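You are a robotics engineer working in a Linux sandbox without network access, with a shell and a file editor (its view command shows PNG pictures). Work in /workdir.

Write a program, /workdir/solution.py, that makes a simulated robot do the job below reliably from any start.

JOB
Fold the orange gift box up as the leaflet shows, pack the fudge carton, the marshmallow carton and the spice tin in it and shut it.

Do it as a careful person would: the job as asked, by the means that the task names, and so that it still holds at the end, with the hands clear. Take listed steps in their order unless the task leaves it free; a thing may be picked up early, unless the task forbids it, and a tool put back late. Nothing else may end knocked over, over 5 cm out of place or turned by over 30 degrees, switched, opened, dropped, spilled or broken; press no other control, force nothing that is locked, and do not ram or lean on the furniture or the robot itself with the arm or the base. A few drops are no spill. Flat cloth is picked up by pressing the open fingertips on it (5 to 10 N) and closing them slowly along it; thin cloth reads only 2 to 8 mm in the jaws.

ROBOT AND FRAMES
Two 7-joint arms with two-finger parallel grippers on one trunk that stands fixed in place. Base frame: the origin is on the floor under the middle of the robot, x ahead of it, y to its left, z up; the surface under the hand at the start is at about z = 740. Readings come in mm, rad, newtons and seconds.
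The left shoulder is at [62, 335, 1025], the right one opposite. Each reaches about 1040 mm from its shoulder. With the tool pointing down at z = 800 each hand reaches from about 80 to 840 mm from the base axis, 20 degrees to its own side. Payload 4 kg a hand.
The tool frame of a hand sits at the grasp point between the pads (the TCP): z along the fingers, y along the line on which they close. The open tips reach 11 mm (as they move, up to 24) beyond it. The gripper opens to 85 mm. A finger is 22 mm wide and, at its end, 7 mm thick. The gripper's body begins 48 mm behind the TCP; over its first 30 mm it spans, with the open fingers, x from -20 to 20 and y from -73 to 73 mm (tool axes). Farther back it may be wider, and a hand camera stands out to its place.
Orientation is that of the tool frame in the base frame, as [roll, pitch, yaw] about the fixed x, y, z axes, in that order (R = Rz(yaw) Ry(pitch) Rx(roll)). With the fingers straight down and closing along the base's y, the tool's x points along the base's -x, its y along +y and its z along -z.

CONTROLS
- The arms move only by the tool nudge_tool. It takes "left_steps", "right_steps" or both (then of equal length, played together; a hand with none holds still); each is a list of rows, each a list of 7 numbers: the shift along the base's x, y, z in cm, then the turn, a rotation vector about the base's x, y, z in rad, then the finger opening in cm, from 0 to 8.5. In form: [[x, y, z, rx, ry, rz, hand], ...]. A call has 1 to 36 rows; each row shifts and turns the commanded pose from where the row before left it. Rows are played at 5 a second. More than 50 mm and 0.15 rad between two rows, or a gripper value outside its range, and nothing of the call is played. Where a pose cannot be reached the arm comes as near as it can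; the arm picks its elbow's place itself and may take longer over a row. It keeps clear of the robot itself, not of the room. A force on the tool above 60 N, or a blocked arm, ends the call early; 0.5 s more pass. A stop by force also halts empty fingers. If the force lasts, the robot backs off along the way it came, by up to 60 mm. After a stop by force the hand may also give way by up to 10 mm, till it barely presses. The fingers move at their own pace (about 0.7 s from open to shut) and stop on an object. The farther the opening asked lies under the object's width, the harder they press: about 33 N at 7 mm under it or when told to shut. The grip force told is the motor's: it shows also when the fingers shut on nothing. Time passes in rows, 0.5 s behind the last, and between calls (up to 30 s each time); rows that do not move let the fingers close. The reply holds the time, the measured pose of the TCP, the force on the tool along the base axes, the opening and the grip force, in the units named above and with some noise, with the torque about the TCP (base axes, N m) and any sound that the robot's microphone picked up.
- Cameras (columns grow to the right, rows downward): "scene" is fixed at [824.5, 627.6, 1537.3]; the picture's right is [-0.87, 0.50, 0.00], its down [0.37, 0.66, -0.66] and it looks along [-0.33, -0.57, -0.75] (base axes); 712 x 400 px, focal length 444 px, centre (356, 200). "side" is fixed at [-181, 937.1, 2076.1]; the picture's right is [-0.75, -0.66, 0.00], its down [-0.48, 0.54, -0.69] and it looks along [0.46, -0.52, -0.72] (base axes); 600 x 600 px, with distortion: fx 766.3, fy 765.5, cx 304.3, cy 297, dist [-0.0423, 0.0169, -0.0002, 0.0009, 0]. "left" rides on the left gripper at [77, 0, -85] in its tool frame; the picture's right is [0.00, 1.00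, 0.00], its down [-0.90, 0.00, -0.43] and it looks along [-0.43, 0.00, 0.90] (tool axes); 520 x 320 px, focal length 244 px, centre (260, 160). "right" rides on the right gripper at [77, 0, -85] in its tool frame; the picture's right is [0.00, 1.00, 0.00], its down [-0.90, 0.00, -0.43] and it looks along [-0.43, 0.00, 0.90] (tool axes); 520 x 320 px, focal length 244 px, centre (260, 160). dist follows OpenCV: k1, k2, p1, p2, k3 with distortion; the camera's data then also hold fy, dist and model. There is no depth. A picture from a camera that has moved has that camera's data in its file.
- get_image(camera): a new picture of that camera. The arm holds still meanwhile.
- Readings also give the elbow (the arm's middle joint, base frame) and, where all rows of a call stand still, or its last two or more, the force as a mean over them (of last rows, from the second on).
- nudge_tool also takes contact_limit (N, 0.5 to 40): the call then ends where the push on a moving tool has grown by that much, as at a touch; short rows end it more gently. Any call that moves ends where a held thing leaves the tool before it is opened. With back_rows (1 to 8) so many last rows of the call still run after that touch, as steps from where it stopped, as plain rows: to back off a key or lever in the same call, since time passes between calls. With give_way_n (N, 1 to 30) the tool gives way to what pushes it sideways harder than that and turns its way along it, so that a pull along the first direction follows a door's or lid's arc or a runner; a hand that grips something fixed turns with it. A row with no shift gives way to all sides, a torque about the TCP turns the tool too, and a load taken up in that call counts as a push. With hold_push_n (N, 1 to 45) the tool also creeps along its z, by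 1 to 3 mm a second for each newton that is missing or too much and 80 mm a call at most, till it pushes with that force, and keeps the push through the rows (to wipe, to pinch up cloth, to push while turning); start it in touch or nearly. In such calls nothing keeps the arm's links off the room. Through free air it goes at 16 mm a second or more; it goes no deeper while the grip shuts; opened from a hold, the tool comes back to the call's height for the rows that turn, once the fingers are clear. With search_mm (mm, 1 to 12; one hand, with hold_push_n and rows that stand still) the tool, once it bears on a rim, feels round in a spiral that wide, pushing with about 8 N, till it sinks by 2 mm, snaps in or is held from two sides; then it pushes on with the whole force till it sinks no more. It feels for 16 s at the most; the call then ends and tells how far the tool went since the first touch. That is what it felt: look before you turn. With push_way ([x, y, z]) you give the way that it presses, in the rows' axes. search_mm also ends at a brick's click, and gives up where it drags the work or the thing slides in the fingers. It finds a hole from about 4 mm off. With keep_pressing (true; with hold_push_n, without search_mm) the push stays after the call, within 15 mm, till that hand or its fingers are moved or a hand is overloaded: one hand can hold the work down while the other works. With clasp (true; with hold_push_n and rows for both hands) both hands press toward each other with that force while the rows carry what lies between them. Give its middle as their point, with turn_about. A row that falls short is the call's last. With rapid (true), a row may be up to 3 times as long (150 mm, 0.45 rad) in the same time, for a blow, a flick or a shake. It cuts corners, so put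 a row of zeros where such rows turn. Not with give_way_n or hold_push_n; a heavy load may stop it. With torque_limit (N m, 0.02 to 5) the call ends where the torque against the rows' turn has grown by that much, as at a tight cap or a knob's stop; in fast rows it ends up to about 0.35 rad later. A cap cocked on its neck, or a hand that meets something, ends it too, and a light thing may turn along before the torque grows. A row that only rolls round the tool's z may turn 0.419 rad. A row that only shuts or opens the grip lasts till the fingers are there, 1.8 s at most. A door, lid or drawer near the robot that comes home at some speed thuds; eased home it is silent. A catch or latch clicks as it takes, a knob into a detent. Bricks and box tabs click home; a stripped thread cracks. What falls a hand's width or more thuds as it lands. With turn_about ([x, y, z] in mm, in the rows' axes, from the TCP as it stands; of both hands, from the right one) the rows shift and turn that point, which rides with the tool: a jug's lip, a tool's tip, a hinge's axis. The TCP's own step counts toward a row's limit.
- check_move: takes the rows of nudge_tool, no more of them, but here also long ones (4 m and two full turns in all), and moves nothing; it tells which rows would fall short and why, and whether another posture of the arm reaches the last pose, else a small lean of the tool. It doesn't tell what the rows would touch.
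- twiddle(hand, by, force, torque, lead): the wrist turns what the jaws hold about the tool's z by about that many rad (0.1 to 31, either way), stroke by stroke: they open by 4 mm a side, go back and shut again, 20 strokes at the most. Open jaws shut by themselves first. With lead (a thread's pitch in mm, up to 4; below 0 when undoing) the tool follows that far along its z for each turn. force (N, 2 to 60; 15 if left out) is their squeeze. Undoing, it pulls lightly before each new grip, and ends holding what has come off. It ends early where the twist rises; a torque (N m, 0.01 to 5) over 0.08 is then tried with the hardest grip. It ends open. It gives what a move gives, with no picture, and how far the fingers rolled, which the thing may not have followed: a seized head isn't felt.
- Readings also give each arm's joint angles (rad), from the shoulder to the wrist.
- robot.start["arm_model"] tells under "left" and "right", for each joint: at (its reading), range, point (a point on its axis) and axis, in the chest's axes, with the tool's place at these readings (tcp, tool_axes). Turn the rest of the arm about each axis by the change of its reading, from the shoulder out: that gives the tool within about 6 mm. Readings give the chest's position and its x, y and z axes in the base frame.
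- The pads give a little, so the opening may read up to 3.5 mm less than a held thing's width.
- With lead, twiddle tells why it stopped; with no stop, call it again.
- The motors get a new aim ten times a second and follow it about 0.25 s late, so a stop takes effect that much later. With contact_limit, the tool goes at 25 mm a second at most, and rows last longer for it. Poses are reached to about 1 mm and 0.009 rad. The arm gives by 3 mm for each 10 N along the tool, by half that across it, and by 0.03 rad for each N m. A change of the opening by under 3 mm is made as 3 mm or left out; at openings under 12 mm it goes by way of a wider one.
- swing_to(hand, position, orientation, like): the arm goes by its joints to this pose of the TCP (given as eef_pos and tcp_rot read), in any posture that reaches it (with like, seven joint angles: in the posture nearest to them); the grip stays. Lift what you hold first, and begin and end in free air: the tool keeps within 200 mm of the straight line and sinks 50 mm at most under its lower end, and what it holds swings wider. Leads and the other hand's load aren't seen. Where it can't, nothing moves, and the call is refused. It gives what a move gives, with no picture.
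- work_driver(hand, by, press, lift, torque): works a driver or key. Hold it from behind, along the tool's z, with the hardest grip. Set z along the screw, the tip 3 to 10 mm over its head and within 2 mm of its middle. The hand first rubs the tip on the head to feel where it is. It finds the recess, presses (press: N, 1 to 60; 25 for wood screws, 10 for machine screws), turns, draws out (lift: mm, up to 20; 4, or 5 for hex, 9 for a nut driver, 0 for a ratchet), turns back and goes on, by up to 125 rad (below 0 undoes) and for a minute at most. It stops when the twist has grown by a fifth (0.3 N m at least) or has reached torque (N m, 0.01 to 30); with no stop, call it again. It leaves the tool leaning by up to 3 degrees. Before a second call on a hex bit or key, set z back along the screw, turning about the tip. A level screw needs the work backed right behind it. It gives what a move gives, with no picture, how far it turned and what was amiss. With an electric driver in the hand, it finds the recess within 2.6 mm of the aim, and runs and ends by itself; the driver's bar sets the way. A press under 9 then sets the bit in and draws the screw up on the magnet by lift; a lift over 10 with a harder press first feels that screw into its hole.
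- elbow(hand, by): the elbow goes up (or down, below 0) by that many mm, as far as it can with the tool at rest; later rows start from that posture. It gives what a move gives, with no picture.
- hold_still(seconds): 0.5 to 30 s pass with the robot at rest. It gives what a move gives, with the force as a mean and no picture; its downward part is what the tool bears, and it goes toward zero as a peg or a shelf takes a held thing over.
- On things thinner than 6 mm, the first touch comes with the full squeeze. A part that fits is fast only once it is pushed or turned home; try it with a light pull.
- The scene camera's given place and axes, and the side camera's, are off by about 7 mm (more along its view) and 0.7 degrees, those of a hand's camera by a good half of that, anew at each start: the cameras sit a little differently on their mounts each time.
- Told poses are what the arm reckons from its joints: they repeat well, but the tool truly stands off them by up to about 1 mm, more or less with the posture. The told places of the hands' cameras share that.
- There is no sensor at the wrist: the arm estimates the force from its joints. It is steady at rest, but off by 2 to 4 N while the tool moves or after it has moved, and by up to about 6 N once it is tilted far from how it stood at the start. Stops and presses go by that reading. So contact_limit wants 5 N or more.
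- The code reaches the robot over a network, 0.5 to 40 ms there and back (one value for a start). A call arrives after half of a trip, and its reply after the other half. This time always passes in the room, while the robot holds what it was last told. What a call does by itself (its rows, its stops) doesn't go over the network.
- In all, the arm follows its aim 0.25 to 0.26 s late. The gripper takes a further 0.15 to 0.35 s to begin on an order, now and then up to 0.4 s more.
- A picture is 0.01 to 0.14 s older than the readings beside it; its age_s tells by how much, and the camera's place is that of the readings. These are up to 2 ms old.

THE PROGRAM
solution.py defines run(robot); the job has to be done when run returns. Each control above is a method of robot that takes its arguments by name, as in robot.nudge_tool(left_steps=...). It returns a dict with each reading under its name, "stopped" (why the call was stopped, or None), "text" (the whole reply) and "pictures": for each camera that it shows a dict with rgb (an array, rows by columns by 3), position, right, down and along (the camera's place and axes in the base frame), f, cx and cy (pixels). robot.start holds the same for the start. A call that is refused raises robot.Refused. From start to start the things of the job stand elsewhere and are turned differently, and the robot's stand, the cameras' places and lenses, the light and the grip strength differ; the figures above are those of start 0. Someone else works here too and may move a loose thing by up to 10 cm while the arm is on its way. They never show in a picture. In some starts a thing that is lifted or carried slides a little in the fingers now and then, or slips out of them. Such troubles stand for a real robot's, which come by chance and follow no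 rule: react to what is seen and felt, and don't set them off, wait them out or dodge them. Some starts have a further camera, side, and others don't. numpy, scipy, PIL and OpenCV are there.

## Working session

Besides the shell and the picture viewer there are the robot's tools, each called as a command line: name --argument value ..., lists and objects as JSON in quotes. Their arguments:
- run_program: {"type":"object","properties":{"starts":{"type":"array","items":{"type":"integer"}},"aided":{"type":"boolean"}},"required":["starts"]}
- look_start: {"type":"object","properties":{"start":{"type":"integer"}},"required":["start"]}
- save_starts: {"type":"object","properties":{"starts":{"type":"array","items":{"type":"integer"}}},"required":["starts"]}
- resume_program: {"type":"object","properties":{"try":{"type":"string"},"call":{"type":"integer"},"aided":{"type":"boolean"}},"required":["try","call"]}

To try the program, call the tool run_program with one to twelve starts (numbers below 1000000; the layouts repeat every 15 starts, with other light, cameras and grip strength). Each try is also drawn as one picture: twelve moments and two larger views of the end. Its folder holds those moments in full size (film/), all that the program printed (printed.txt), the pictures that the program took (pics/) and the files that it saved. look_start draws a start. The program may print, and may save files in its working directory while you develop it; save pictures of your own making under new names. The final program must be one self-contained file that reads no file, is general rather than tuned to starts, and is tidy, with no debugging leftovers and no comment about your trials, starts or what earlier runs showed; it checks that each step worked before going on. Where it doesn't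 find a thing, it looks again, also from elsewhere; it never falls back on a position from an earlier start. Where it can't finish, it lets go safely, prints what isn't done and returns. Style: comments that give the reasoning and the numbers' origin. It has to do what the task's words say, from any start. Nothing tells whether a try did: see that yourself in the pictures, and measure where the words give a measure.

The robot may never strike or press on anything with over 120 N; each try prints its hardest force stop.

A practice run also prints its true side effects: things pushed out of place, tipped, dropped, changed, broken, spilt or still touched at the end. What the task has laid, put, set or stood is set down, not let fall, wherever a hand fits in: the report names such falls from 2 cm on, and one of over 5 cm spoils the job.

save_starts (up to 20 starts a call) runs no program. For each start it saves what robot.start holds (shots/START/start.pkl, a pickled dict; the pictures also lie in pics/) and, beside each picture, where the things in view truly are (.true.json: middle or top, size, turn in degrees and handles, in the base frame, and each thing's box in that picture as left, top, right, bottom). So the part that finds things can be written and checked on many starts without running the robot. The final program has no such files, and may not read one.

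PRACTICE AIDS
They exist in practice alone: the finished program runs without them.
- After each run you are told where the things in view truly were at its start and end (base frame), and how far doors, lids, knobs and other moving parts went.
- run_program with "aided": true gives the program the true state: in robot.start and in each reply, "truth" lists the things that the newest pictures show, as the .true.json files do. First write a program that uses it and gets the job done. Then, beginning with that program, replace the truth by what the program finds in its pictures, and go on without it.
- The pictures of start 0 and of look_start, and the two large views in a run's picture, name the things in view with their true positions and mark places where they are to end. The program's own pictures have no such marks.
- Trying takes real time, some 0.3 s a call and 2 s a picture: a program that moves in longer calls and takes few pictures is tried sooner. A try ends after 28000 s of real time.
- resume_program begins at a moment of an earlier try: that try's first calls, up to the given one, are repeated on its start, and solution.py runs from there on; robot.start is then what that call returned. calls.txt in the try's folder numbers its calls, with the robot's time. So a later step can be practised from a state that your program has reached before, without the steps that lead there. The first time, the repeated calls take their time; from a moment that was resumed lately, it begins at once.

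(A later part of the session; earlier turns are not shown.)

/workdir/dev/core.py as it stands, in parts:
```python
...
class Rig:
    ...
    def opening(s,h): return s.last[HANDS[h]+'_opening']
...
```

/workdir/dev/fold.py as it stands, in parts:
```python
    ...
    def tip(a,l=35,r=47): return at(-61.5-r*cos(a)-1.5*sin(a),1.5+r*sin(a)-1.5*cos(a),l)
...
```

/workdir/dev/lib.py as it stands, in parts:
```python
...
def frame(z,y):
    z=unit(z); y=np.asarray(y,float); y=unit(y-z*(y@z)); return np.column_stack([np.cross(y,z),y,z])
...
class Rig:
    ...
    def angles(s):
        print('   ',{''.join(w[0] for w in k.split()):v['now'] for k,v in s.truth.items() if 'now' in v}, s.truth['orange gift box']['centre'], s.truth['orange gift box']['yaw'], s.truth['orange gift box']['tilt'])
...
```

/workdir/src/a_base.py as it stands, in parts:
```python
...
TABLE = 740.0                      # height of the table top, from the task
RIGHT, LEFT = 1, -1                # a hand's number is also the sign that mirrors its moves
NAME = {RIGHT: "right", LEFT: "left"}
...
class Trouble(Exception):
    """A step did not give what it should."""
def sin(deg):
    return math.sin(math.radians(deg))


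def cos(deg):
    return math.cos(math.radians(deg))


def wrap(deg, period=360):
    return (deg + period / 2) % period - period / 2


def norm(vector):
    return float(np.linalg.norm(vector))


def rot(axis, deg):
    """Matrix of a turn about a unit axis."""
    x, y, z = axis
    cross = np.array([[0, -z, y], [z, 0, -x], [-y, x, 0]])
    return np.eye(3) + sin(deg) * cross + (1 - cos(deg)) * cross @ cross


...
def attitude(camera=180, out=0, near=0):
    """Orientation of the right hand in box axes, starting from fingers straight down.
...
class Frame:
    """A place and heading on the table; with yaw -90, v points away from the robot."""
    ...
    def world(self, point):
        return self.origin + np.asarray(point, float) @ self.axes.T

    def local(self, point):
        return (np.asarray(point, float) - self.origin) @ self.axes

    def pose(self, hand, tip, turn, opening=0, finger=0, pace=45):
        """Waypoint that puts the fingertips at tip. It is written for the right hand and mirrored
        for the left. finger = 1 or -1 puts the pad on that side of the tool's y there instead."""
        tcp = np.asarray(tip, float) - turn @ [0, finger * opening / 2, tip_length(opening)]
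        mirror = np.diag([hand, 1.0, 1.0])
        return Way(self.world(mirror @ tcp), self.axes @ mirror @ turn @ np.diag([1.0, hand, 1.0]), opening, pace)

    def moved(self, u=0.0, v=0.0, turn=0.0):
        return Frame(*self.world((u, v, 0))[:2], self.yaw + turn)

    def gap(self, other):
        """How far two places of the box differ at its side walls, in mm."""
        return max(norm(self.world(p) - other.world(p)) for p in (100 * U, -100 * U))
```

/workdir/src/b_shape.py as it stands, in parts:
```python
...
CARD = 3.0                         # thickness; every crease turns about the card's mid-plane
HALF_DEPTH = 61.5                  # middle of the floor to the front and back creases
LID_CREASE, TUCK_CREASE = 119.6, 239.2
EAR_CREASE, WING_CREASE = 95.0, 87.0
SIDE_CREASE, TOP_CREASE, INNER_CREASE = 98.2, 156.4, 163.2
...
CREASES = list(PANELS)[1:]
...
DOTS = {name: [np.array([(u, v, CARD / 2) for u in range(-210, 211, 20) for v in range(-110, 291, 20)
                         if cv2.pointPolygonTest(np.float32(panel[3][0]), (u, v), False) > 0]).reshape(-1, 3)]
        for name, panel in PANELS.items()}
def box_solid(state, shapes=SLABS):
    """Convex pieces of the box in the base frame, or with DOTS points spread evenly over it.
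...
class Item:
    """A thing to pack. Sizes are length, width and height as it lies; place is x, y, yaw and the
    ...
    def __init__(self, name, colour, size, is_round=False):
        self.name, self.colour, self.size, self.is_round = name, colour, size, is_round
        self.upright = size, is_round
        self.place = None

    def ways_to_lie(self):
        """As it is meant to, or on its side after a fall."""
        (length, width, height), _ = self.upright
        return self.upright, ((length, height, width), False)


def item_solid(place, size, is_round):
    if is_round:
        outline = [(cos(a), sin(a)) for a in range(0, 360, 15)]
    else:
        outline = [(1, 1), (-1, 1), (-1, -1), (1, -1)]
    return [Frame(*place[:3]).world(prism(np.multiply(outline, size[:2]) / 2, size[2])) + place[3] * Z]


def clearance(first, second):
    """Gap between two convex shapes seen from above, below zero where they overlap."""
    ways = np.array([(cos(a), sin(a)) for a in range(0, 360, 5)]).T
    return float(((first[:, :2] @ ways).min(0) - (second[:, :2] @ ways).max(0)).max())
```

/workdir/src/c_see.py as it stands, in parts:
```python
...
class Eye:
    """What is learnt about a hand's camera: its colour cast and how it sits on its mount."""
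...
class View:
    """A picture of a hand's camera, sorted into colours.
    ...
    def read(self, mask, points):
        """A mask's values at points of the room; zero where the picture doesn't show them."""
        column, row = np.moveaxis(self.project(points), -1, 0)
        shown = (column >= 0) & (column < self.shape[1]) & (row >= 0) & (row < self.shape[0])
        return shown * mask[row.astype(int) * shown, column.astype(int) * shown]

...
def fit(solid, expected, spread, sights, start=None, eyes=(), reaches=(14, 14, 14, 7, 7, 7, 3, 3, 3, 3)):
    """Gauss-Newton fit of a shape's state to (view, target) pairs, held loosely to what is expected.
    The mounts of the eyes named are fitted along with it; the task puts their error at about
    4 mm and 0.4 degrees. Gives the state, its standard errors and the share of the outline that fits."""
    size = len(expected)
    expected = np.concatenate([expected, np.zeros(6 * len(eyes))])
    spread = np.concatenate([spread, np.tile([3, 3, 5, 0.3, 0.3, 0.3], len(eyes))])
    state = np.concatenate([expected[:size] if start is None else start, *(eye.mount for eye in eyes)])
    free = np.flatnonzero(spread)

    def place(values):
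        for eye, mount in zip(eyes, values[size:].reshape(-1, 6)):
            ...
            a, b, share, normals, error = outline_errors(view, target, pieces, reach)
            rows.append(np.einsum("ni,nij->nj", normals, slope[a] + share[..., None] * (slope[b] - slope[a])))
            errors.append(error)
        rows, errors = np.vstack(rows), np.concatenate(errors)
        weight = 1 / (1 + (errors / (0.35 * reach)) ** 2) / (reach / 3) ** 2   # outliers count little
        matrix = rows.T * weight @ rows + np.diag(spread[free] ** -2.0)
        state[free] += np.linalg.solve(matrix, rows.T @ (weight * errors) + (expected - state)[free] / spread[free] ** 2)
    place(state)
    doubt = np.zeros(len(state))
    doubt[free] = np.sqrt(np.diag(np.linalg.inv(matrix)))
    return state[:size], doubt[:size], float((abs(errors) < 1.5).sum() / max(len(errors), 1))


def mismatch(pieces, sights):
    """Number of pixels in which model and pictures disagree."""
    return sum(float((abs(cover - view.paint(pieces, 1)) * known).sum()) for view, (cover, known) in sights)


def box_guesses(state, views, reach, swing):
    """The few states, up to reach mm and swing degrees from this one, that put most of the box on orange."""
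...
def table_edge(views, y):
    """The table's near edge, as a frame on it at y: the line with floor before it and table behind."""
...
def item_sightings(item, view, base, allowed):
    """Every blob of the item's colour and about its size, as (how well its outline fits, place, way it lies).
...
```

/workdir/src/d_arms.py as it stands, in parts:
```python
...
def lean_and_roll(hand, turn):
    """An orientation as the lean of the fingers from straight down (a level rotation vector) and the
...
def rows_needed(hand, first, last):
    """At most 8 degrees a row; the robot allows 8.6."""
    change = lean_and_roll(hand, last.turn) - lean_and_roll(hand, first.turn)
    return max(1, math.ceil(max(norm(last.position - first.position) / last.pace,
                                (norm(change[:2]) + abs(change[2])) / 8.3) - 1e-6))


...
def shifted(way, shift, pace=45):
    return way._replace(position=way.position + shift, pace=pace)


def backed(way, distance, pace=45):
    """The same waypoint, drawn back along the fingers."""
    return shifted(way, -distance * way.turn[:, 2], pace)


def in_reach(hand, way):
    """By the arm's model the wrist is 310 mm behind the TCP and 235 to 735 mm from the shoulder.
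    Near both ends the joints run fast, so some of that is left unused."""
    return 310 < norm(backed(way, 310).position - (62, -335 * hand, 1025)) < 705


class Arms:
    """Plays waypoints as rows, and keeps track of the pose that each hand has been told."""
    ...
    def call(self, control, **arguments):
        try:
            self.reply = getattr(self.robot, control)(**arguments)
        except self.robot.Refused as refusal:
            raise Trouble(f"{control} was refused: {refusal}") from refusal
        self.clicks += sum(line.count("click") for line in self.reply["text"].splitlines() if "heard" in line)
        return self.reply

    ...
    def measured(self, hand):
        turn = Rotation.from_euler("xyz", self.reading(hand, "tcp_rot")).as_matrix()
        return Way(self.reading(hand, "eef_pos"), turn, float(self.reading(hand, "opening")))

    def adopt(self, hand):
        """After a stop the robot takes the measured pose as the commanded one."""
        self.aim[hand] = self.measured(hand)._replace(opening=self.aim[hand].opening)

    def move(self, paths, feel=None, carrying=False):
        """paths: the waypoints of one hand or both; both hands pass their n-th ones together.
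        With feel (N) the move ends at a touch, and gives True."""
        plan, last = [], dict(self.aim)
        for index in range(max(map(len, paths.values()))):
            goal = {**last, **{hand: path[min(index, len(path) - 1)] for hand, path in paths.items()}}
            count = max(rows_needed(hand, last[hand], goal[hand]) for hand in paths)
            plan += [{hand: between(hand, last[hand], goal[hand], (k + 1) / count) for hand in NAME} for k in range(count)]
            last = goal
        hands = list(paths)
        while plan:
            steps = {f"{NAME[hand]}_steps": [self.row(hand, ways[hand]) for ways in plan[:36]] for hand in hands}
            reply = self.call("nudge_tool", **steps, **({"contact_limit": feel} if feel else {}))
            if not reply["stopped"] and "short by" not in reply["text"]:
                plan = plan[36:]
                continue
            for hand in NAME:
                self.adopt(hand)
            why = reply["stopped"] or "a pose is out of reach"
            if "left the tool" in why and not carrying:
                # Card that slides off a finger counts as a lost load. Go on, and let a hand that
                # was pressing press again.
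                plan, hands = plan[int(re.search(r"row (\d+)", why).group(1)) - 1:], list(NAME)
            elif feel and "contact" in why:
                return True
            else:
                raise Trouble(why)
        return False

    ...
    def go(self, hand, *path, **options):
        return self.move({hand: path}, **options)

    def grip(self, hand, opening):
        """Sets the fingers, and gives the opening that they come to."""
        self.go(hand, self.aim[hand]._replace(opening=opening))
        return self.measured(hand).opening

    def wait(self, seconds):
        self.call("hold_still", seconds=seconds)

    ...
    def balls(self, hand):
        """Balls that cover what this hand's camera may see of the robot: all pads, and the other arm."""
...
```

```bash
cd /workdir; python - <<'EOF'
s=open('src/d_arms.py').read()
s=s.replace('''            elif feel and "contact" in why:''','''            elif feel and reply["stopped"] and "left the tool" not in why:''')
open('src/d_arms.py','w').write(s)
s=open('src/b_shape.py').read()
s=s.replace('''        self.upright = size, is_round
        self.place = None

    def ways_to_lie(self):
        """As it is meant to, or on its side after a fall."""
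        (length, width, height), _ = self.upright
        return self.upright, ((length, height, width), False)
''','''        self.upright = size, is_round
        self.place, self.handled = None, False

    def ways_to_lie(self):
        """As it is meant to or, if it may have slipped from the fingers, on its side."""
        (length, width, height), _ = self.upright
        return [self.upright] + [((length, height, width), False)] * self.handled

    def solid(self):
        return item_solid(self.place, self.size, self.is_round)[0]
''')
open('src/b_shape.py','w').write(s)
EOF
cat > src/e_bench.py <<'EOF'

# ---------------------------------------------------------------------------------------------
# Keeping track of the table and the things on it.

ROOM = Frame(0, 0)
# Places for both hands to look down from: y to the hand's own side, x, height, camera's bearing.
# The first three show the blank from three sides, which tells the cameras' mounts from its place.
VANTAGES = [(260, 470, 320, 180), (170, 570, 260, 0), (190, 550, 270, -90),
            (330, 600, 290, 90), (470, 560, 290, 90), (160, 470, 300, 0)]


class Bench:
    def __init__(self, robot):
        self.arms = Arms(robot)
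        self.eyes = {hand: Eye() for hand in NAME}
        self.items = [Item("fudge carton", "black", (70, 42, 30)), Item("marshmallow carton", "green", (60, 42, 32)),
                      Item("spice tin", "purple", (49, 49, 32), is_round=True)]
        self.box = None                            # frame in the middle of the box's floor
        self.angles = dict.fromkeys(CREASES, 0.0)
        self.edge = None                           # frame on the table's near edge
        self.overviews = []

    def state(self, box=None):
        box = box or self.box
        return np.array([*box.origin[:2], box.yaw, *self.angles.values()])

    def view(self, hand):
        picture = self.arms.call("get_image", camera=NAME[hand])["pictures"][NAME[hand]]
        return View(picture, self.eyes[hand], self.arms.balls(hand))

    def overview(self, y, x, height, camera):
        self.arms.move({hand: [ROOM.pose(hand, (y, x, height), attitude(camera))] for hand in NAME})
        self.overviews += [self.view(hand) for hand in NAME]

    def survey(self):
        """Finds the flat blank and the table's edge, and with them how the cameras sit."""
        def swing(*hands):
            for hand in hands:
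                self.arms.swing(hand, ROOM.pose(hand, VANTAGES[0][:3], attitude(VANTAGES[0][3])))

        try:
            swing(RIGHT, LEFT)
        except Trouble:            # the left hand may have stood in the right one's way
            swing(LEFT, RIGHT)
        for count, vantage in enumerate(VANTAGES):
            self.overview(*vantage)
            if count < 2:
                continue
            views = self.overviews[-6:]
            sights, spread = [(view, view.card) for view in views], [50, 50, 20] + [0] * len(CREASES)
            guesses = box_guesses(self.state(Frame(560, 0)), views[:4], 240, 180)
            guess = min((fit(box_solid, guess, spread, sights, reaches=(14,) * 4)[0] for guess in guesses),
                        key=lambda state: mismatch(box_solid(state), sights))
            state, share = fit(box_solid, guess, spread, sights, eyes=self.eyes.values())
            # From before the table its front face would pass for top. The box is to be folded a
            # little to the right, since that hand reaches out farther sideways.
            edge = table_edge([view for view in self.overviews if view.told_place[0] > 530], y=-30)
            if share > 0.85 and edge:
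                self.box, self.edge = Frame(*state[:3]), edge
                return
            for eye in self.eyes.values():
                eye.mount = np.zeros(6)
        raise Trouble("the flat box and the table's edge were not both seen")

    def post(self, hand, camera=None):
        """Where a hand waits and watches: on its own side, above the open lid (232 mm)."""
        if camera is None:
            camera = np.clip(lean_and_roll(hand, self.arms.aim[hand].turn)[2], -90, 175)
        middle = Frame(*np.clip(self.box.origin[:2], (330, -120), (600, 120)))
        return middle.pose(hand, (170, 0, 246), attitude(camera, 35))

    def look(self, cameras, folded=()):
        """Sends hands to their posts, as {hand: camera's bearing or None}, and finds the box anew.
        The creases in folded may stand at any angle."""
        for other in (None, 0, 130):
            self.arms.move({hand: [self.post(hand, camera if other is None else other)] for hand, camera in cameras.items()})
            for hand in cameras:   # in free air the hand is where it was told, whatever a stop has changed
                if norm(self.arms.measured(hand).position - self.arms.aim[hand].position) > 3:
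                    self.arms.adopt(hand)
            if self.locate([self.view(hand) for hand in cameras], folded):
                if other is not None:
                    self.arms.move({hand: [self.post(hand, camera)] for hand, camera in cameras.items()})
                return
        raise Trouble("the box was not recognised")

    def locate(self, views, folded=()):
        """Fits place and creases of the box to these views; False if no fit explains them."""
        sights, expected = [(view, view.card) for view in views], self.state()
        # An unbroken crease stays flat; a broken one creeps and is moved by its neighbours.
        spread = [30, 30, 10] + [20 if name in folded else 6 if angle > 10 else 1.5 for name, angle in self.angles.items()]

        def refined(state):
            state = fit(box_solid, expected, spread, sights, state, reaches=(14, 14, 7, 7))[0]
            for k in (3 + CREASES.index(name) for name in folded):
                options = [np.where(np.arange(len(state)) == k, angle, state) for angle in (state[k], *range(0, 121, 15))]
                state = min(options, key=lambda option: mismatch(box_solid(option), sights) + abs(option[k] - expected[k]))
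            return fit(box_solid, expected, spread, sights, state, reaches=(7, 7, 7, 3, 3, 3))

        state, share = refined(expected)
        if share < 0.75:           # somebody may have moved it
            fits = [(state, share)] + [refined(guess) for guess in box_guesses(expected, views, 135, 45)]
            state, share = min(fits, key=lambda result: mismatch(box_solid(result[0]), sights))
        self.report(state, share)
        if share > 0.55:
            self.box, self.angles = Frame(*state[:3]), dict(zip(CREASES, state[3:]))
        return share > 0.55

    def report(self, state, share):
        pass

    def lies_at(self, goal, depth, turn):
        u, v, _ = goal.local(self.box.origin)
        return abs(u) < 25 and abs(v) < depth and abs(wrap(self.box.yaw - goal.yaw)) < turn

    def in_box(self, point):
        u, v, _ = self.box.local(point)
        return abs(u) < SIDE_CREASE and abs(v) < HALF_DEPTH

    def sight(self, item, views, least=0.6):
        """Takes the item's place from the view that shows it best; False if none does."""
        def on_table(point):       # the leaflet stands 470 mm or more behind the edge
            u, v, _ = self.edge.local(point)
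            return abs(u) < 620 and 0 < v < 470

        score, place, lie = max((sighting for view in views for sighting in item_sightings(
            item, view, lambda point: CARD * self.in_box(point), on_table)), key=lambda sighting: sighting[0], default=(0, 0, 0))
        if score > least:
            item.place, (item.size, item.is_round) = place, lie
        return score > least

    def search(self, item):
        """Looks from one place after another until the item shows."""
        self.arms.move({hand: [self.post(hand)] for hand in NAME})
        for vantage in VANTAGES[3:] + VANTAGES[:3]:
            self.overview(*vantage)
            if self.sight(item, self.overviews[-2:], 0.68):
                return
        raise Trouble(f"the {item.name} was not found")
EOF
python - <<'EOF'
s=open('/workdir/src/c_see.py').read()
s=s.replace('''Gives the state, its standard errors and the share of the outline that fits."""''','''Gives the state and the share of the outline that fits."""''')
s=s.replace('''    doubt = np.zeros(len(state))
    doubt[free] = np.sqrt(np.diag(np.linalg.inv(matrix)))
    return state[:size], doubt[:size], float(''','''    return state[:size], float(''')
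open('/workdir/src/c_see.py','w').write(s)
EOF
cat > src/f_porter.py <<'EOF'

# ---------------------------------------------------------------------------------------------
# Carrying the things to be packed.

SQUEEZE = 8                        # mm under a thing's width, which gives the full grip
# The leaning hands need the table free this far to each side of the box while they fold it.
AISLE = {RIGHT: 385, LEFT: 335}


def footprint(way, beyond):
    """Corners of the fingers' ends, with so much added to each side of the opening."""
    half = way.opening / 2 + beyond
    return np.array([way.position + way.turn @ corner for corner in itertools.product((-11, 11), (-half, half), (-15, 20))])


class Porter(Bench):
    load = None                    # the hand that carries something

    def fingers_fit(self, way, item):
        """A finger is 13 mm thick at the height of a carton and 25 mm at that of a wall."""
        walls = [piece for piece in box_solid(self.state()) if piece[:, 2].min() < TABLE + 40 < piece[:, 2].max()]
        return (all(clearance(footprint(way, 13), other.solid()) > 1 for other in self.items if other is not item)
                and all(clearance(footprint(way, 25), wall) > 0 for wall in walls))

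    def grasps(self, item, place, any_way):
        """Ways to grip the item if it lies at place, best first, as (hand, waypoint, width in the jaws).
        To pack it the hand must be upright and across its width; any_way allows others."""
        x, y, yaw, base = place
        length, width, _ = item.size
        hand = RIGHT if y < self.edge.origin[1] else LEFT
        arm = math.degrees(math.atan2(hand * y + 335, x - 62))        # the arm's own bearing
        for lean in (0, 15, 30, 45) if any_way else (0,):
            # A leaning hand has its camera on the upper side; an upright one starts near the roll for packing.
            roll = arm if lean else arm + 70
            sides = [(hand * (roll + off), width) for off in (0, -45, 45, -85)] if item.is_round else \
                [(yaw, width)] + [(yaw + 90, length)] * any_way
            for (bearing, span), room in itertools.product(sides, (24, 12)):
                turn = attitude(wrap(hand * bearing - roll, 180) + roll) @ rot(V, lean)
                way = backed(Frame(x, y).pose(hand, (0, 0, base + 22), turn, span), -10)._replace(opening=min(85, span + room))
                if in_reach(hand, way) and in_reach(hand, shifted(way, 90 * Z)) and self.fingers_fit(way, item):
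                    yield hand, way, span

    def take(self, item, height, any_way=False):
        """Grips the item and lifts it so high. It may be moved while the hand is on its way, so the
        hand goes down only when its own camera shows it right below. Gives hand, waypoint and width."""
        seen_by = None
        for _ in range(6):
            hand, way, span = next(self.grasps(item, item.place, any_way), (None,) * 3)
            if not hand:
                raise Trouble(f"there is no way to grip the {item.name}")
            hover = backed(way, 110)._replace(opening=85)
            if seen_by == hand and rows_needed(hand, self.arms.aim[hand], hover._replace(pace=12)) == 1:
                break
            self.arms.move({hand: [hover], -hand: [self.post(-hand)]})
            view, seen_by = self.view(hand), hand
            for other in self.items:
                if not self.sight(other, [view], 0.7) and other is item:
                    self.search(item)
                    seen_by = None
        else:
            raise Trouble(f"the {item.name} was not seen twice in one place")
        self.arms.go(hand, backed(way, 40))
        if self.arms.go(hand, way, feel=10):
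            raise Trouble(f"the fingers met something on their way down to the {item.name}")
        item.handled = True
        if not span - 5.5 < self.arms.grip(hand, span - SQUEEZE) < span + 3:
            raise Trouble(f"the {item.name} is not squarely between the fingers")
        self.load, way = hand, way._replace(opening=span - SQUEEZE)
        self.carry(hand, shifted(way, height * Z, pace=25))
        return hand, way, span

    def carry(self, hand, *path, feel=None):
        """Empty jaws close to what was asked, which is well under the thing's width."""
        touched = self.arms.go(hand, *path, feel=feel, carrying=True)
        if self.arms.measured(hand).opening < self.arms.aim[hand].opening + 2:
            raise Trouble("the load has slipped from the fingers")
        return touched

    def set_down(self, hand, way, opening):
        """Lowers the load until it stands, which is at way or a little above if it has slid."""
        self.carry(hand, shifted(way, -4 * Z, pace=3), feel=6)
        if self.arms.measured(hand).position[2] > way.position[2] + 18:
            raise Trouble("something is in the way of the load")
        self.arms.grip(hand, opening)
        self.load = None

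    def out_of_the_way(self, item, place):
        """True where the item would lie clear of the blank's way and the hands', ready to be packed."""
        u, v, _ = self.edge.local((*place[:2], 0))
        blank = np.vstack(box_solid(self.state()))
        track = np.vstack([blank, blank + self.edge.world((0, 120, 0)) - self.box.origin])
        return (abs(u) > AISLE[np.sign(u) or 1] and clearance(item_solid(place, item.size, item.is_round)[0], track) > 25
                and any(self.grasps(item, place, any_way=False)))

    def parking_place(self, item, hand, way):
        """The nearest free place out of the way, on table that has been seen bare."""
        spots = [self.edge.world((hand * u, v, 0)) for u in range(AISLE[hand] + 15, 520, 15) for v in range(80, 400, 20)]
        disc = np.array([(reach * cos(a), reach * sin(a), 0) for reach in (20, 60) for a in range(0, 360, 45)])
        for spot in sorted(spots, key=lambda spot: norm(spot[:2] - item.place[:2])):
            place = np.array([*spot[:2], item.place[2], 0])
            points = [point for point in spot + disc if norm(point[:2] - item.place[:2]) > 60]
            if (all(norm(spot[:2] - other.place[:2]) > 115 for other in self.items if other is not item)
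                    and all(any(view.read(view.bare, point) for view in self.overviews) for point in points)
                    and in_reach(hand, shifted(way, (place - item.place)[[0, 1, 3]])) and self.out_of_the_way(item, place)):
                return place
        raise Trouble(f"there is no free place for the {item.name}")

    def park(self, item):
        hand, way, span = self.take(item, 50, any_way=True)
        place = self.parking_place(item, hand, way)
        way = shifted(way, (place - item.place)[[0, 1, 3]])
        self.carry(hand, shifted(way, 50 * Z, pace=35), shifted(way, 20 * Z))
        self.set_down(hand, way, min(85, span + 20))
        item.place = place
        self.arms.go(hand, backed(self.arms.aim[hand], 110))

    def clear_table(self):
        """Moves the things to be packed aside. One that another hems in has its turn after that one."""
        for item in self.items:
            if item.place is None and not self.sight(item, self.overviews, 0.68):
                self.search(item)
        for _ in range(6):
            waiting = [item for item in self.items if not self.out_of_the_way(item, item.place)]
            if not waiting:
                return
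            self.park(max(waiting, key=lambda item: any(self.grasps(item, item.place, any_way=True))))
        raise Trouble("the table could not be cleared")

    def pack(self, item, lowered_at, pushed_to, v, camera):
        """Puts the item on the box's floor at u = lowered_at and slides it to pushed_to."""
        if not any(self.grasps(item, item.place, any_way=False)):
            self.park(item)
        hand, _, span = self.take(item, 80)

        def at(u, z, pace=45):
            way = self.box.pose(hand, (hand * u, v, CARD + 12 + z), attitude(camera), span, pace=pace)
            return way._replace(opening=span - SQUEEZE)

        # The roll is done out to the side, where the camera can't meet the lid.
        if not self.in_box((*item.place[:2], 0)):
            self.carry(hand, at(hand * 250, 78))
        self.carry(hand, at(lowered_at, 78, 35))
        if self.carry(hand, at(lowered_at, 14), feel=8):
            raise Trouble(f"the {item.name} met something on its way into the box")
        self.carry(hand, at(pushed_to, 14, 10))
        self.set_down(hand, at(pushed_to, 0), span + 5)
        item.place = np.array([*self.box.world((pushed_to, v, 0))[:2], self.box.yaw + 90, CARD])
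        released = self.arms.aim[hand]
        self.arms.go(hand, shifted(released, 30 * Z, 15), shifted(released, 100 * Z), shifted(released, 115 * Z)._replace(opening=85))
        view = self.view(hand)
        for other in self.items:
            if not self.sight(other, [view]) and other is item:
                raise Trouble(f"the {item.name} is not seen where it was put")
EOF
cat > src/g_folder.py <<'EOF'

# ---------------------------------------------------------------------------------------------
# Folding. Card springs back: a crease comes to rest at about 0.57 of the angle at which it was held
# for some seconds. So each one is folded far over, kept there, and then led back.

BOTH = {RIGHT: None, LEFT: None}
FLAT = np.vstack(box_solid([0] * (3 + len(CREASES)))) - TABLE * Z
MIDDLE = np.vstack(box_solid([0] * (3 + len(CREASES)), DOTS)).mean(0) * (1, 1, 0)   # of the blank's weight
# Inside corners of the blank's outline in which a shut hand's tip (14 by 22 mm) touches two edges,
# each with a step out of it. Two tips in facing corners hold the blank by its shape alone.
NOTCH, CORNER = np.array([(121, 127), (16, 4)]), np.array([(159.3, 73), (9, 9)])
PIN_PAIRS = [(NOTCH, NOTCH * (-1, 1)), (NOTCH, CORNER * (-1, -1)), (NOTCH * (-1, 1), CORNER * (1, -1)),
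             (CORNER, -CORNER), (CORNER * (1, -1), CORNER * (-1, 1))]


def swung(angle, radius, off):
    """A point so far along a panel that has swung up by angle, and so far off its outer face:
    its level distance from the crease and its height over the table."""
    return radius * cos(angle) + off * sin(angle), CARD / 2 + radius * sin(angle) - off * cos(angle)


class Folder(Porter):
    def pin(self, hand, frame, corner, out, z, camera, pace=45):
        u, v = corner[0] + out * corner[1]
        return frame.pose(hand, (hand * u, v, z), attitude(camera), pace=pace)

    def strokes(self, goal):
        """Ways to slide the blank to a turning place and turn it there toward goal, as (cost, pins, frames)."""
        def span(frame):
            outline = frame.world(FLAT)
            return outline[:, 0].min(), self.edge.local(outline)[:, 1].max()

        # It must stay clear of the robot's beam (x = 168) and the leaflet, and must not tip over the edge.
        nearest, farthest = min(190, span(self.box)[0]), max(440, span(self.box)[1])
        left = wrap(goal.yaw - self.box.yaw)
        for depth, turn in itertools.product(range(90, 300, 25), [*range(-90, 91, 15)] + [left] * int(abs(left) < 100)):
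            middle = self.edge.world((0, depth, 0))
            frames = [self.box] + [Frame(*(middle - rot(Z, yaw) @ MIDDLE)[:2], yaw) for yaw in
                                   self.box.yaw + np.linspace(0, turn, 2 + int(abs(turn) / 10))] + [goal] * int(turn == left)
            if any(span(frame)[0] < nearest or span(frame)[1] > farthest for frame in frames):
                continue
            for rank, pair in enumerate(PIN_PAIRS):
                pins = dict(zip((RIGHT, LEFT), sorted(pair, key=lambda corner: self.box.world((*corner[0], 0))[1])))
                ways = {hand: [self.pin(hand, frame, pins[hand], 1, 0, 0) for frame in frames] for hand in NAME}
                lines = [b.position - a.position for a, b in zip(ways[RIGHT], ways[LEFT])]
                if all(line[1] > cos(70) * norm(line) for line in lines) and all(
                        in_reach(hand, way) and way.position[0] > 240 for hand in NAME for way in ways[hand]):
                    off_table = min(self.edge.local(way.position)[1] for hand in NAME for way in ways[hand]) < 0
                    yield abs(wrap(left - turn)) + 50 * (turn != left) + 20 * off_table + 2 * bool(rank) + depth / 50, pins, frames

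    def slide_blank(self, goal):
        """A pad grips the card no better than the table does, so the blank is moved between two tips."""
        _, pins, frames = min(self.strokes(goal), key=lambda stroke: stroke[0], default=(0, None, None))
        if not pins:
            return self.drag_blank()
        heading = frames[len(frames) // 2].yaw + 90
        cameras = {hand: 0 if abs(wrap(hand * heading - 20)) < 90 else 180 for hand in NAME}

        def paths(stations, **options):
            return {hand: [self.pin(hand, *station[:1], pins[hand], *station[1:], cameras[hand], **options)
                           for station in stations] for hand in NAME}

        self.arms.move(paths([(self.box, 1, 150), (self.box, 1, 75)]))
        if not self.locate([self.view(hand) for hand in NAME]) or self.box.gap(frames[0]) > 12:
            return self.arms.move(paths([(frames[0], 1, 150)]))
        frames[0] = self.box
        # The tips just graze the table; one that has to come over its edge stays a hair above it.
        over_edge = min(self.edge.local(frame.world((*corner[0], 0)))[1] for frame in frames for corner in pins.values()) < 8
        z = 0.8 if over_edge else -0.3
        self.arms.move(paths([(self.box, 1, 12)]))
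        self.arms.move(paths([(self.box, 1, z), (self.box, 0.4, z), (self.box, 0, z)], pace=7))
        self.arms.move(paths([(frame, 0, z) for frame in frames[1:]], pace=20))
        self.box = frames[-1]
        self.arms.move(paths([(self.box, 0.5, z + 1), (self.box, 0.8, 15), (self.box, 1, 150)]))

    def drag_blank(self):
        """Where no two corners can be reached, pressed tips still take the blank part of their way."""
        middle = Frame(*self.box.world(MIDDLE)[:2])
        hand, way_home = RIGHT if middle.origin[1] < 0 else LEFT, self.edge.world((0, 170, 0)) - middle.origin
        down = middle.pose(hand, (0, 0, -2), attitude(0, 10, 25), pace=5)
        dragged = shifted(down, way_home * min(1, 120 / norm(way_home)), pace=15)
        self.arms.go(hand, backed(down, 80), backed(down, 15), down, dragged, backed(dragged, 80))

    def line_up(self):
        """Lays the blank square to the table's edge, with half of its front wall beyond it."""
        goal = self.edge.moved(v=90)
        for _ in range(7):
            if self.lies_at(goal, 6, 3):
                return
            self.slide_blank(goal)
            self.look(BOTH)
        raise Trouble("the blank could not be laid at the table's edge")

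    def shift(self, goal, depth, turn):
        """Slides the box by its raised front wall until it lies within these limits of goal."""
        for _ in range(4):
            if self.lies_at(goal, depth, turn):
                return
            wall = self.angles["front"]
            out, z = swung(wall, 34, 0)

            def at(frame, opening, back=0, pace=45):
                way = frame.pose(LEFT, (0, -HALF_DEPTH - out, z), attitude(90, 0, 90 - wall))
                return backed(way, back, pace)._replace(opening=opening)

            self.arms.go(LEFT, at(self.box, 36, 130), at(self.box, 36, 55))
            planned = self.box
            self.look({RIGHT: 90})
            if self.box.gap(planned) < 12:
                self.arms.go(LEFT, at(self.box, 36, pace=25))
                self.arms.grip(LEFT, 0)
                self.arms.go(LEFT, at(goal, 0, pace=15))
                self.arms.grip(LEFT, 30)
                self.box = goal
            self.arms.go(LEFT, backed(self.arms.aim[LEFT], 110))
            self.look(BOTH)
        raise Trouble("the box could not be slid into place")

    def to_edge(self):
        """With 42 mm of the floor beyond the edge a finger gets under the side flaps, and the box still lies firmly."""
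        self.shift(self.edge.moved(v=20), 5, 2.5)

    def to_work_place(self):
        """Wholly on the table, and where the hands reach the upright lid from all sides."""
        self.shift(self.edge.moved(v=np.clip(520 - self.edge.origin[0], 80, 220)), 15, 5)

    def overhang(self, u):
        """Where the table's edge passes under the box, as v at this u."""
        return -self.edge.local(self.box.world((u, 0, 0)))[1]

    def poise(self, hand, path, camera):
        """Brings the hand that is to hold the box close over it, and the other to its post with its camera
        set for its work. The box is then checked, as it may have been moved while they were on their way."""
        planned = self.box
        self.arms.move({hand: path, -hand: [self.post(-hand, camera)]})
        self.look({-hand: camera})
        if self.box.gap(planned) > 8:
            raise Trouble("the box has been moved")

    def hold_floor(self, hand, camera):
        """Presses the floor down with shut tips; 10 mm of the arm's give make about 20 N."""
        def at(z, u=25, pace=45):
            return self.box.pose(hand, (u, 0, z), attitude(175, 15), pace=pace)

        self.poise(hand, [self.post(hand, 175), at(110, 55), at(80)], camera)
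        self.arms.go(hand, at(16), at(-7, pace=5))

    def lift_off(self, hand):
        self.arms.go(hand, shifted(self.arms.aim[hand], 20 * Z), shifted(self.arms.aim[hand], 110 * Z))

    def front_wall(self):
        """One finger of the open right hand hooks under the overhanging wall and takes it over."""
        def hold(z, pace=45):      # leaning out of the other hand's way
            return self.box.pose(LEFT, (-21, 14, z), attitude(180, 30, -20), pace=pace)

        def pad(out, z, pace=45):
            return self.box.pose(RIGHT, (42, -HALF_DEPTH - out, z), attitude(-90, 0, lean), 85, 1, pace)

        def hook(angle, pace=45):  # the pad bears on the wall's edge, its tip 12 mm farther down
            out, z = swung(angle, 55.3, 0)
            return pad(out - 12 * sin(lean), z - 12 * cos(lean), pace)

        def push(angle):           # the tip bears on the wall's face
            return pad(*swung(angle, 47, CARD / 2))

        lean = 35
        self.line_up()
        self.poise(LEFT, [self.post(LEFT, 175), hold(60)], -90)
        self.arms.move({LEFT: [hold(40), hold(12), hold(-6, 5)], RIGHT: [pad(75, 110), pad(74, 40), pad(69, -12)]})
        self.arms.go(RIGHT, hook(0, 6), *map(hook, (8, 16, 25, 35, 45)), *map(push, np.linspace(60, 138, 7)))
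        self.arms.wait(4)
        self.arms.go(RIGHT, *map(push, (120, 100, 80, 65)), pad(40, 95), self.post(RIGHT))
        self.lift_off(LEFT)

    def lift_back(self):
        """The left hand rocks the box over the table's edge, so that the lid rises and the right hand
        gets under its wing. Lifted by the lid, the card breaks at the back crease, which has the longer lever."""
        def rock(tilt, z, pace=45):
            turn, edge = rot(U, tilt), self.overhang(40) * V
            return self.box.pose(LEFT, edge + turn @ ((-40, -4, z) - edge), turn @ attitude(90, 20), 56, pace=pace)

        def beside(u, z, pace=45):
            return self.box.pose(RIGHT, (u, 196, z), attitude(90, 62), pace=pace)

        def under(angle, u=85, out=75, off=13):
            v, z = swung(angle, 135, off)
            return self.box.pose(RIGHT, (u, HALF_DEPTH + v, z), attitude(90, out))

        self.to_edge()
        self.poise(LEFT, [self.post(LEFT, 90), rock(0, 85)], 90)
        self.arms.move({LEFT: [rock(0, 50), rock(0, 14)], RIGHT: [beside(175, 90), beside(165, 14)]})
        self.arms.go(LEFT, rock(0, 0, 5), rock(7, 0), rock(14, 0))
        self.arms.go(RIGHT, beside(100, 14, 20))
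        self.arms.go(LEFT, rock(7, -2), rock(0, -5), rock(-2, -7))
        self.arms.go(RIGHT, under(15, 97, 62, 10), under(25, 90, 70, 12), *map(under, (35, 45, 55, 66, 77, 88)))
        self.arms.wait(3)
        self.arms.go(RIGHT, *map(under, (70, 55, 40)), under(35, 200, 70), self.box.pose(RIGHT, (230, 150, 150), attitude(45, 35)))
        self.lift_off(LEFT)

    def pinched(self, hand, crease, spot, lean):
        """Waypoints of a hand that holds a flap by its faces and turns with it about a crease along u.
        spot is where the tips are, from the crease, when the flap points straight up."""
        def way(angle, opening=0, back=0):
            turn = rot(U, angle)
            return backed(self.box.pose(hand, crease + turn @ spot, turn @ attitude(-90, lean), opening), back)
        return way

    def back_wall(self):
        """The wall is taken far over by its right ear, while the table holds the floor."""
        self.hold_floor(LEFT, -90)
        way = self.pinched(RIGHT, np.array([0, HALF_DEPTH, CARD / 2]), np.array([126, 0, 27]), 37)
        first = max(55, self.angles["back"]) - 90                     # any lower, and the hand meets the table
        self.arms.go(RIGHT, way(first, 45, 150), way(first, 45, 60), way(first, 45))
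        self.arms.grip(RIGHT, 0)
        self.lift_off(LEFT)
        self.arms.go(LEFT, self.box.pose(LEFT, (230, -20, 150), attitude(170, 25)))
        self.arms.go(RIGHT, *map(way, np.linspace(first, 45, 12)))
        self.arms.wait(4)
        self.arms.go(RIGHT, *map(way, np.linspace(45, -12, 7)))
        self.arms.grip(RIGHT, 35)
        self.arms.go(RIGHT, way(-12, 35, 150))

    def ears(self, hand):
        """Shut tips sweep each ear round until it nearly lies on its wall, so that it rests at a right angle."""
        self.hold_floor(-hand, 175)
        turn = attitude(175, 40)
        for end, wall in ((-1, self.angles["front"]), (1, self.angles["back"])):
            def at(angle, radius=41):
                # The tip's middle keeps off the card by half the tip's size across it.
                u, v = swung(angle, radius, CARD / 2 + 11 * abs(cos(angle)) + 5 * abs(sin(angle)))
                crease = HALF_DEPTH + 24 * cos(wall) / sin(wall)
                return self.box.pose(hand, (EAR_CREASE + u, end * (crease - v + CARD / 2), 24), turn)

            self.arms.go(hand, self.box.pose(hand, (185, end * 80, 34), turn), at(-12, 70), at(-12), *map(at, np.linspace(0, 162, 10)))
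            self.arms.wait(3)
            self.arms.go(hand, *map(at, (145, 128, 110, 92, 75)), self.box.pose(hand, (180, end * 20, 34), turn))
        self.arms.go(hand, self.box.pose(hand, (200, 0, 130), turn))
        self.lift_off(-hand)

    def roller(self, hand, tip, lean, opening=0, v=0):
        """The hand that works a side flap leans outward; tip is (u, z) of its inner, upper finger."""
        return self.box.pose(hand, (tip[0], v, tip[1]), attitude(180, lean), opening, 1)

    def on_flap(self, hand, angle, radius, lean, opening=0, v=0):
        u, z = swung(angle, radius, 9)
        return self.roller(hand, (SIDE_CREASE + u, z), lean, opening, v)

    def two_tips(self, hand, inner, outer, v=0):
        across, up = np.subtract(inner, outer)
        return self.roller(hand, inner, math.degrees(math.atan2(up, -across)), math.hypot(across, up), v)

    def outer_wall(self, hand):
        """A finger hooks under the side flap where it overhangs, and stands it up to break its first crease."""
        self.to_edge()
        self.hold_floor(-hand, 175)
        at, flap, v = partial(self.roller, hand), partial(self.on_flap, hand), self.overhang(hand * 210) - 21
        upright = self.two_tips(hand, (110, 93), (130, 52))
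        self.arms.go(hand, at((250, 110), 50, 0, v), at((250, 40), 55, 0, v), at((245, -27), 55, 0, v), at((204, -27), 55, 0, v),
                     flap(-8, 105, 55, 0, v), flap(5, 104, 55, 0, v), flap(20, 102, 55, 0, v), flap(35, 100, 57, 0, -20),
                     flap(50, 97, 58, 20, -5), flap(65, 95, 60, 40), upright, self.two_tips(hand, (90, 91), (112, 51)))
        self.arms.wait(1.5)
        self.arms.go(hand, upright, flap(65, 95, 60, 40), flap(50, 95, 60, 20), flap(38, 100, 57), flap(36, 150, 55), at((230, 150), 35))
        self.lift_off(-hand)

    def on_wall(self, hand, v, z, opening=36):
        return self.box.pose(hand, (95, v, z), attitude(180), 10)._replace(opening=opening)

    def pinch_wall(self, hand, v, z, camera):
        """Holds the box by a finished side wall."""
        self.poise(hand, [self.post(hand, 175), self.on_wall(hand, v, 100)], camera)
        self.arms.go(hand, self.on_wall(hand, v, z)._replace(pace=25))
        self.arms.grip(hand, 0)

    def unpinch(self, hand):
        self.arms.grip(hand, 32)
        self.arms.go(hand, shifted(self.arms.aim[hand], 100 * Z))

    def inner_wall(self, hand):
        """The outer finger stands the wall up, the inner one rolls the flap over the ears and down,
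        and both pinch the double wall. A push on its top then sets the tabs in their slots."""
        def on_ears(z, opening=85, pace=45):
            return self.box.pose(-hand, (96, 0, z), attitude(90), opening, pace=pace)

        def on_top(u, z, pace=45):
            return self.box.pose(-hand, (-u, -33, z), attitude(180, 55), pace=pace)

        flap, tips = partial(self.on_flap, hand), partial(self.two_tips, hand)
        self.to_work_place()
        second = self.angles["inner", -hand] > 60
        if second:
            self.pinch_wall(-hand, 12, 18, 175)
        else:
            self.poise(-hand, [self.post(-hand, 90), on_ears(95)], 175)
            self.arms.go(-hand, on_ears(70), on_ears(53, pace=4))
        self.arms.go(hand, self.roller(hand, (230, 150), 35), flap(36, 150, 55), flap(36, 100, 57), flap(50, 97, 58, 20),
                     flap(65, 95, 60, 40), tips((110, 93), (130, 52)), tips((99, 92), (120, 51)))
        if not second:
            # Front and back wall still lean out, and the fold would jam on their ears. Pressing the
            # far ears down draws both walls upright.
            self.arms.go(-hand, *(on_ears(53 - 19 * k / 6, 85 - 58 * k / 6) for k in range(1, 7)))
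        self.arms.go(hand, tips((90, 91), (112, 51)), tips((78, 87), (102, 50)), tips((68, 78), (100, 50)),
                     tips((64, 68), (100, 50)), tips((62, 60), (100, 50)), tips((62, 52), (100, 48), 3),
                     tips((63, 43), (100, 43), 6), tips((66, 32), (100, 32), 10), tips((68, 22), (100, 22), 12),
                     tips((69, 13), (100, 13), 12))
        if second:
            self.unpinch(-hand)
        else:
            self.arms.go(-hand, on_ears(55, 27), on_ears(120, 27))
        if norm(self.arms.measured(hand).position - self.arms.aim[hand].position) > 2.5:
            self.arms.adopt(hand)
        self.arms.grip(hand, 0)
        folded = {("outer", hand): 90, ("top", hand): 90, ("inner", hand): 88, "front": 89, "back": 89}
        self.angles.update(folded)
        self.look({-hand: 175}, folded)
        self.arms.go(-hand, on_top(-60, 120), on_top(50, 95), on_top(95, 80), on_top(93.5, 56, 4))
        self.arms.grip(hand, 16)   # the inner wall must be free to slide down
        self.arms.go(-hand, on_top(91.8, 41, 2.5))
        self.arms.go(-hand, on_top(95, 68, 8), on_top(95, 80), on_top(0, 120))
        self.unpinch(hand)

    def tuck(self):
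        """The left hand takes the flap at the top of the upright lid by its faces and bends it forward."""
        self.to_work_place()
        self.pinch_wall(RIGHT, -35, 38, -90)
        way = self.pinched(LEFT, self.on_lid(TUCK_CREASE - LID_CREASE), np.array([52, 0, 22]), 70)
        first = self.angles["back"] + self.angles["lid"] + self.angles["tuck"] - 90
        self.arms.go(LEFT, way(first, 45, 130), way(first, 45, 60), way(first, 45))
        self.arms.grip(LEFT, 0)
        self.arms.go(LEFT, *map(way, np.linspace(first, 122, 16)))
        self.arms.wait(2)
        self.arms.go(LEFT, *map(way, np.linspace(122, 72, 7)))
        self.arms.grip(LEFT, 35)
        self.arms.go(LEFT, way(72, 35, 130))
        self.unpinch(RIGHT)

    def on_lid(self, distance):
        """The point on the lid's middle line so far from its crease."""
        (v, z), slope = swung(self.angles["back"], LID_CREASE - HALF_DEPTH, 0), self.angles["back"] + self.angles["lid"]
        return np.array([0, HALF_DEPTH + v + distance * cos(slope), z + distance * sin(slope)])

    def wing(self, hand):
        """Like an ear, but the lid gives way to the push, so the tips lead by up to 12 mm."""
        camera = 170 if hand == RIGHT else 0
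        self.pinch_wall(-hand, -35, 38, camera)
        crease, turn = self.on_lid(72)[1], attitude(camera, 75)

        def at(angle):
            u, v = swung(angle, 39, CARD / 2 + 11 * abs(cos(angle)) + 2 * abs(sin(angle)))
            lead = 12 * sin(np.clip(2 * angle, 0, 180)) - 9 * max(0, angle - 90) / 68
            return self.box.pose(hand, (WING_CREASE + u, crease - v + CARD / 2 - lead, 132), turn)

        self.arms.go(hand, self.box.pose(hand, (200, crease - 10, 150), turn), self.box.pose(hand, (190, crease + 25, 135), turn),
                     *map(at, (*range(-15, 91, 15), *np.linspace(105, 158, 5))))
        self.arms.wait(3)
        self.arms.go(hand, *map(at, (140, 120, 100, 80)), self.box.pose(hand, (170, 10, 135), turn))
        self.unpinch(-hand)

    def shut(self):
        """The open right hand brings the lid forward with its rear finger and curls the tuck flap with
        its front one, so that the flap goes in behind the front wall. The left hand steadies the box."""
        def brace(u, z, pace=45):
            return self.box.pose(LEFT, (u, -25, z), attitude(90, 82), pace=pace)

        def on_lid(angle, distance=93, off=CARD / 2):
            up, forward = swung(angle, distance, off)
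            return np.array([HALF_DEPTH + CARD / 2 - forward, LID_CREASE - HALF_DEPTH + CARD / 2 + up])

        def rear(tip, lean, opening, pace=45):
            return self.box.pose(RIGHT, (0, *tip), attitude(90, 0, lean), opening, 1, pace)

        def both(angle, tuck, radius=32):
            up, forward = swung(angle + tuck, radius, CARD / 2)
            line = on_lid(angle) - on_lid(angle, TUCK_CREASE - LID_CREASE, 0) - (CARD / 2 - forward, up)
            return rear(on_lid(angle), math.degrees(math.atan2(line[1], line[0])), norm(line))

        self.poise(LEFT, [self.post(LEFT, 90), brace(150, 110), brace(93, 88)], 90)
        self.arms.go(LEFT, brace(93, 62, 5))
        self.arms.go(RIGHT, rear((80, 260), 0, 85), rear((80, 160), 0, 85), rear(on_lid(-5), 0, 85),
                     *(rear(on_lid(angle), lean, 85) for angle, lean in ((10, -4), (20, -10), (30, -16), (38, -22), (45, -25))))
        self.arms.grip(RIGHT, 52)  # the front tip is now over the flap's crease, and comes down on its outer face
        self.arms.go(RIGHT, both(46, 66), both(48, 80), both(50, 92), both(53, 104), both(56, 114), both(58, 118),
                     both(62, 118), both(66, 116), both(70, 113, 30), both(74, 110, 28))
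        self.arms.go(RIGHT, *(rear(on_lid(angle), lean, 60) for angle, lean in ((75, 12), (79, 0), (84, -8), (88, -10))),
                     rear(on_lid(93), -10, 60, 4))
        self.arms.wait(4)
        self.arms.move({RIGHT: [rear(on_lid(80), -10, 60), rear((0, 200), 0, 60)], LEFT: [brace(93, 92), brace(170, 130)]})
EOF
python - <<'EOF'
exec(open('/workdir/src/a_base.py').read())
print(attitude(180).round(2), attitude(90).round(2), (rot(V,37)@attitude(-90)-attitude(-90,37)).round(3))
EOF
```

```text
[[-0. -1.  0.]
 [-1.  0.  0.]
 [ 0.  0. -1.]] [[-1.  0.  0.]
 [ 0.  1.  0.]
 [ 0.  0. -1.]] [[0. 0. 0.]
 [0. 0. 0.]
 [0. 0. 0.]]
```

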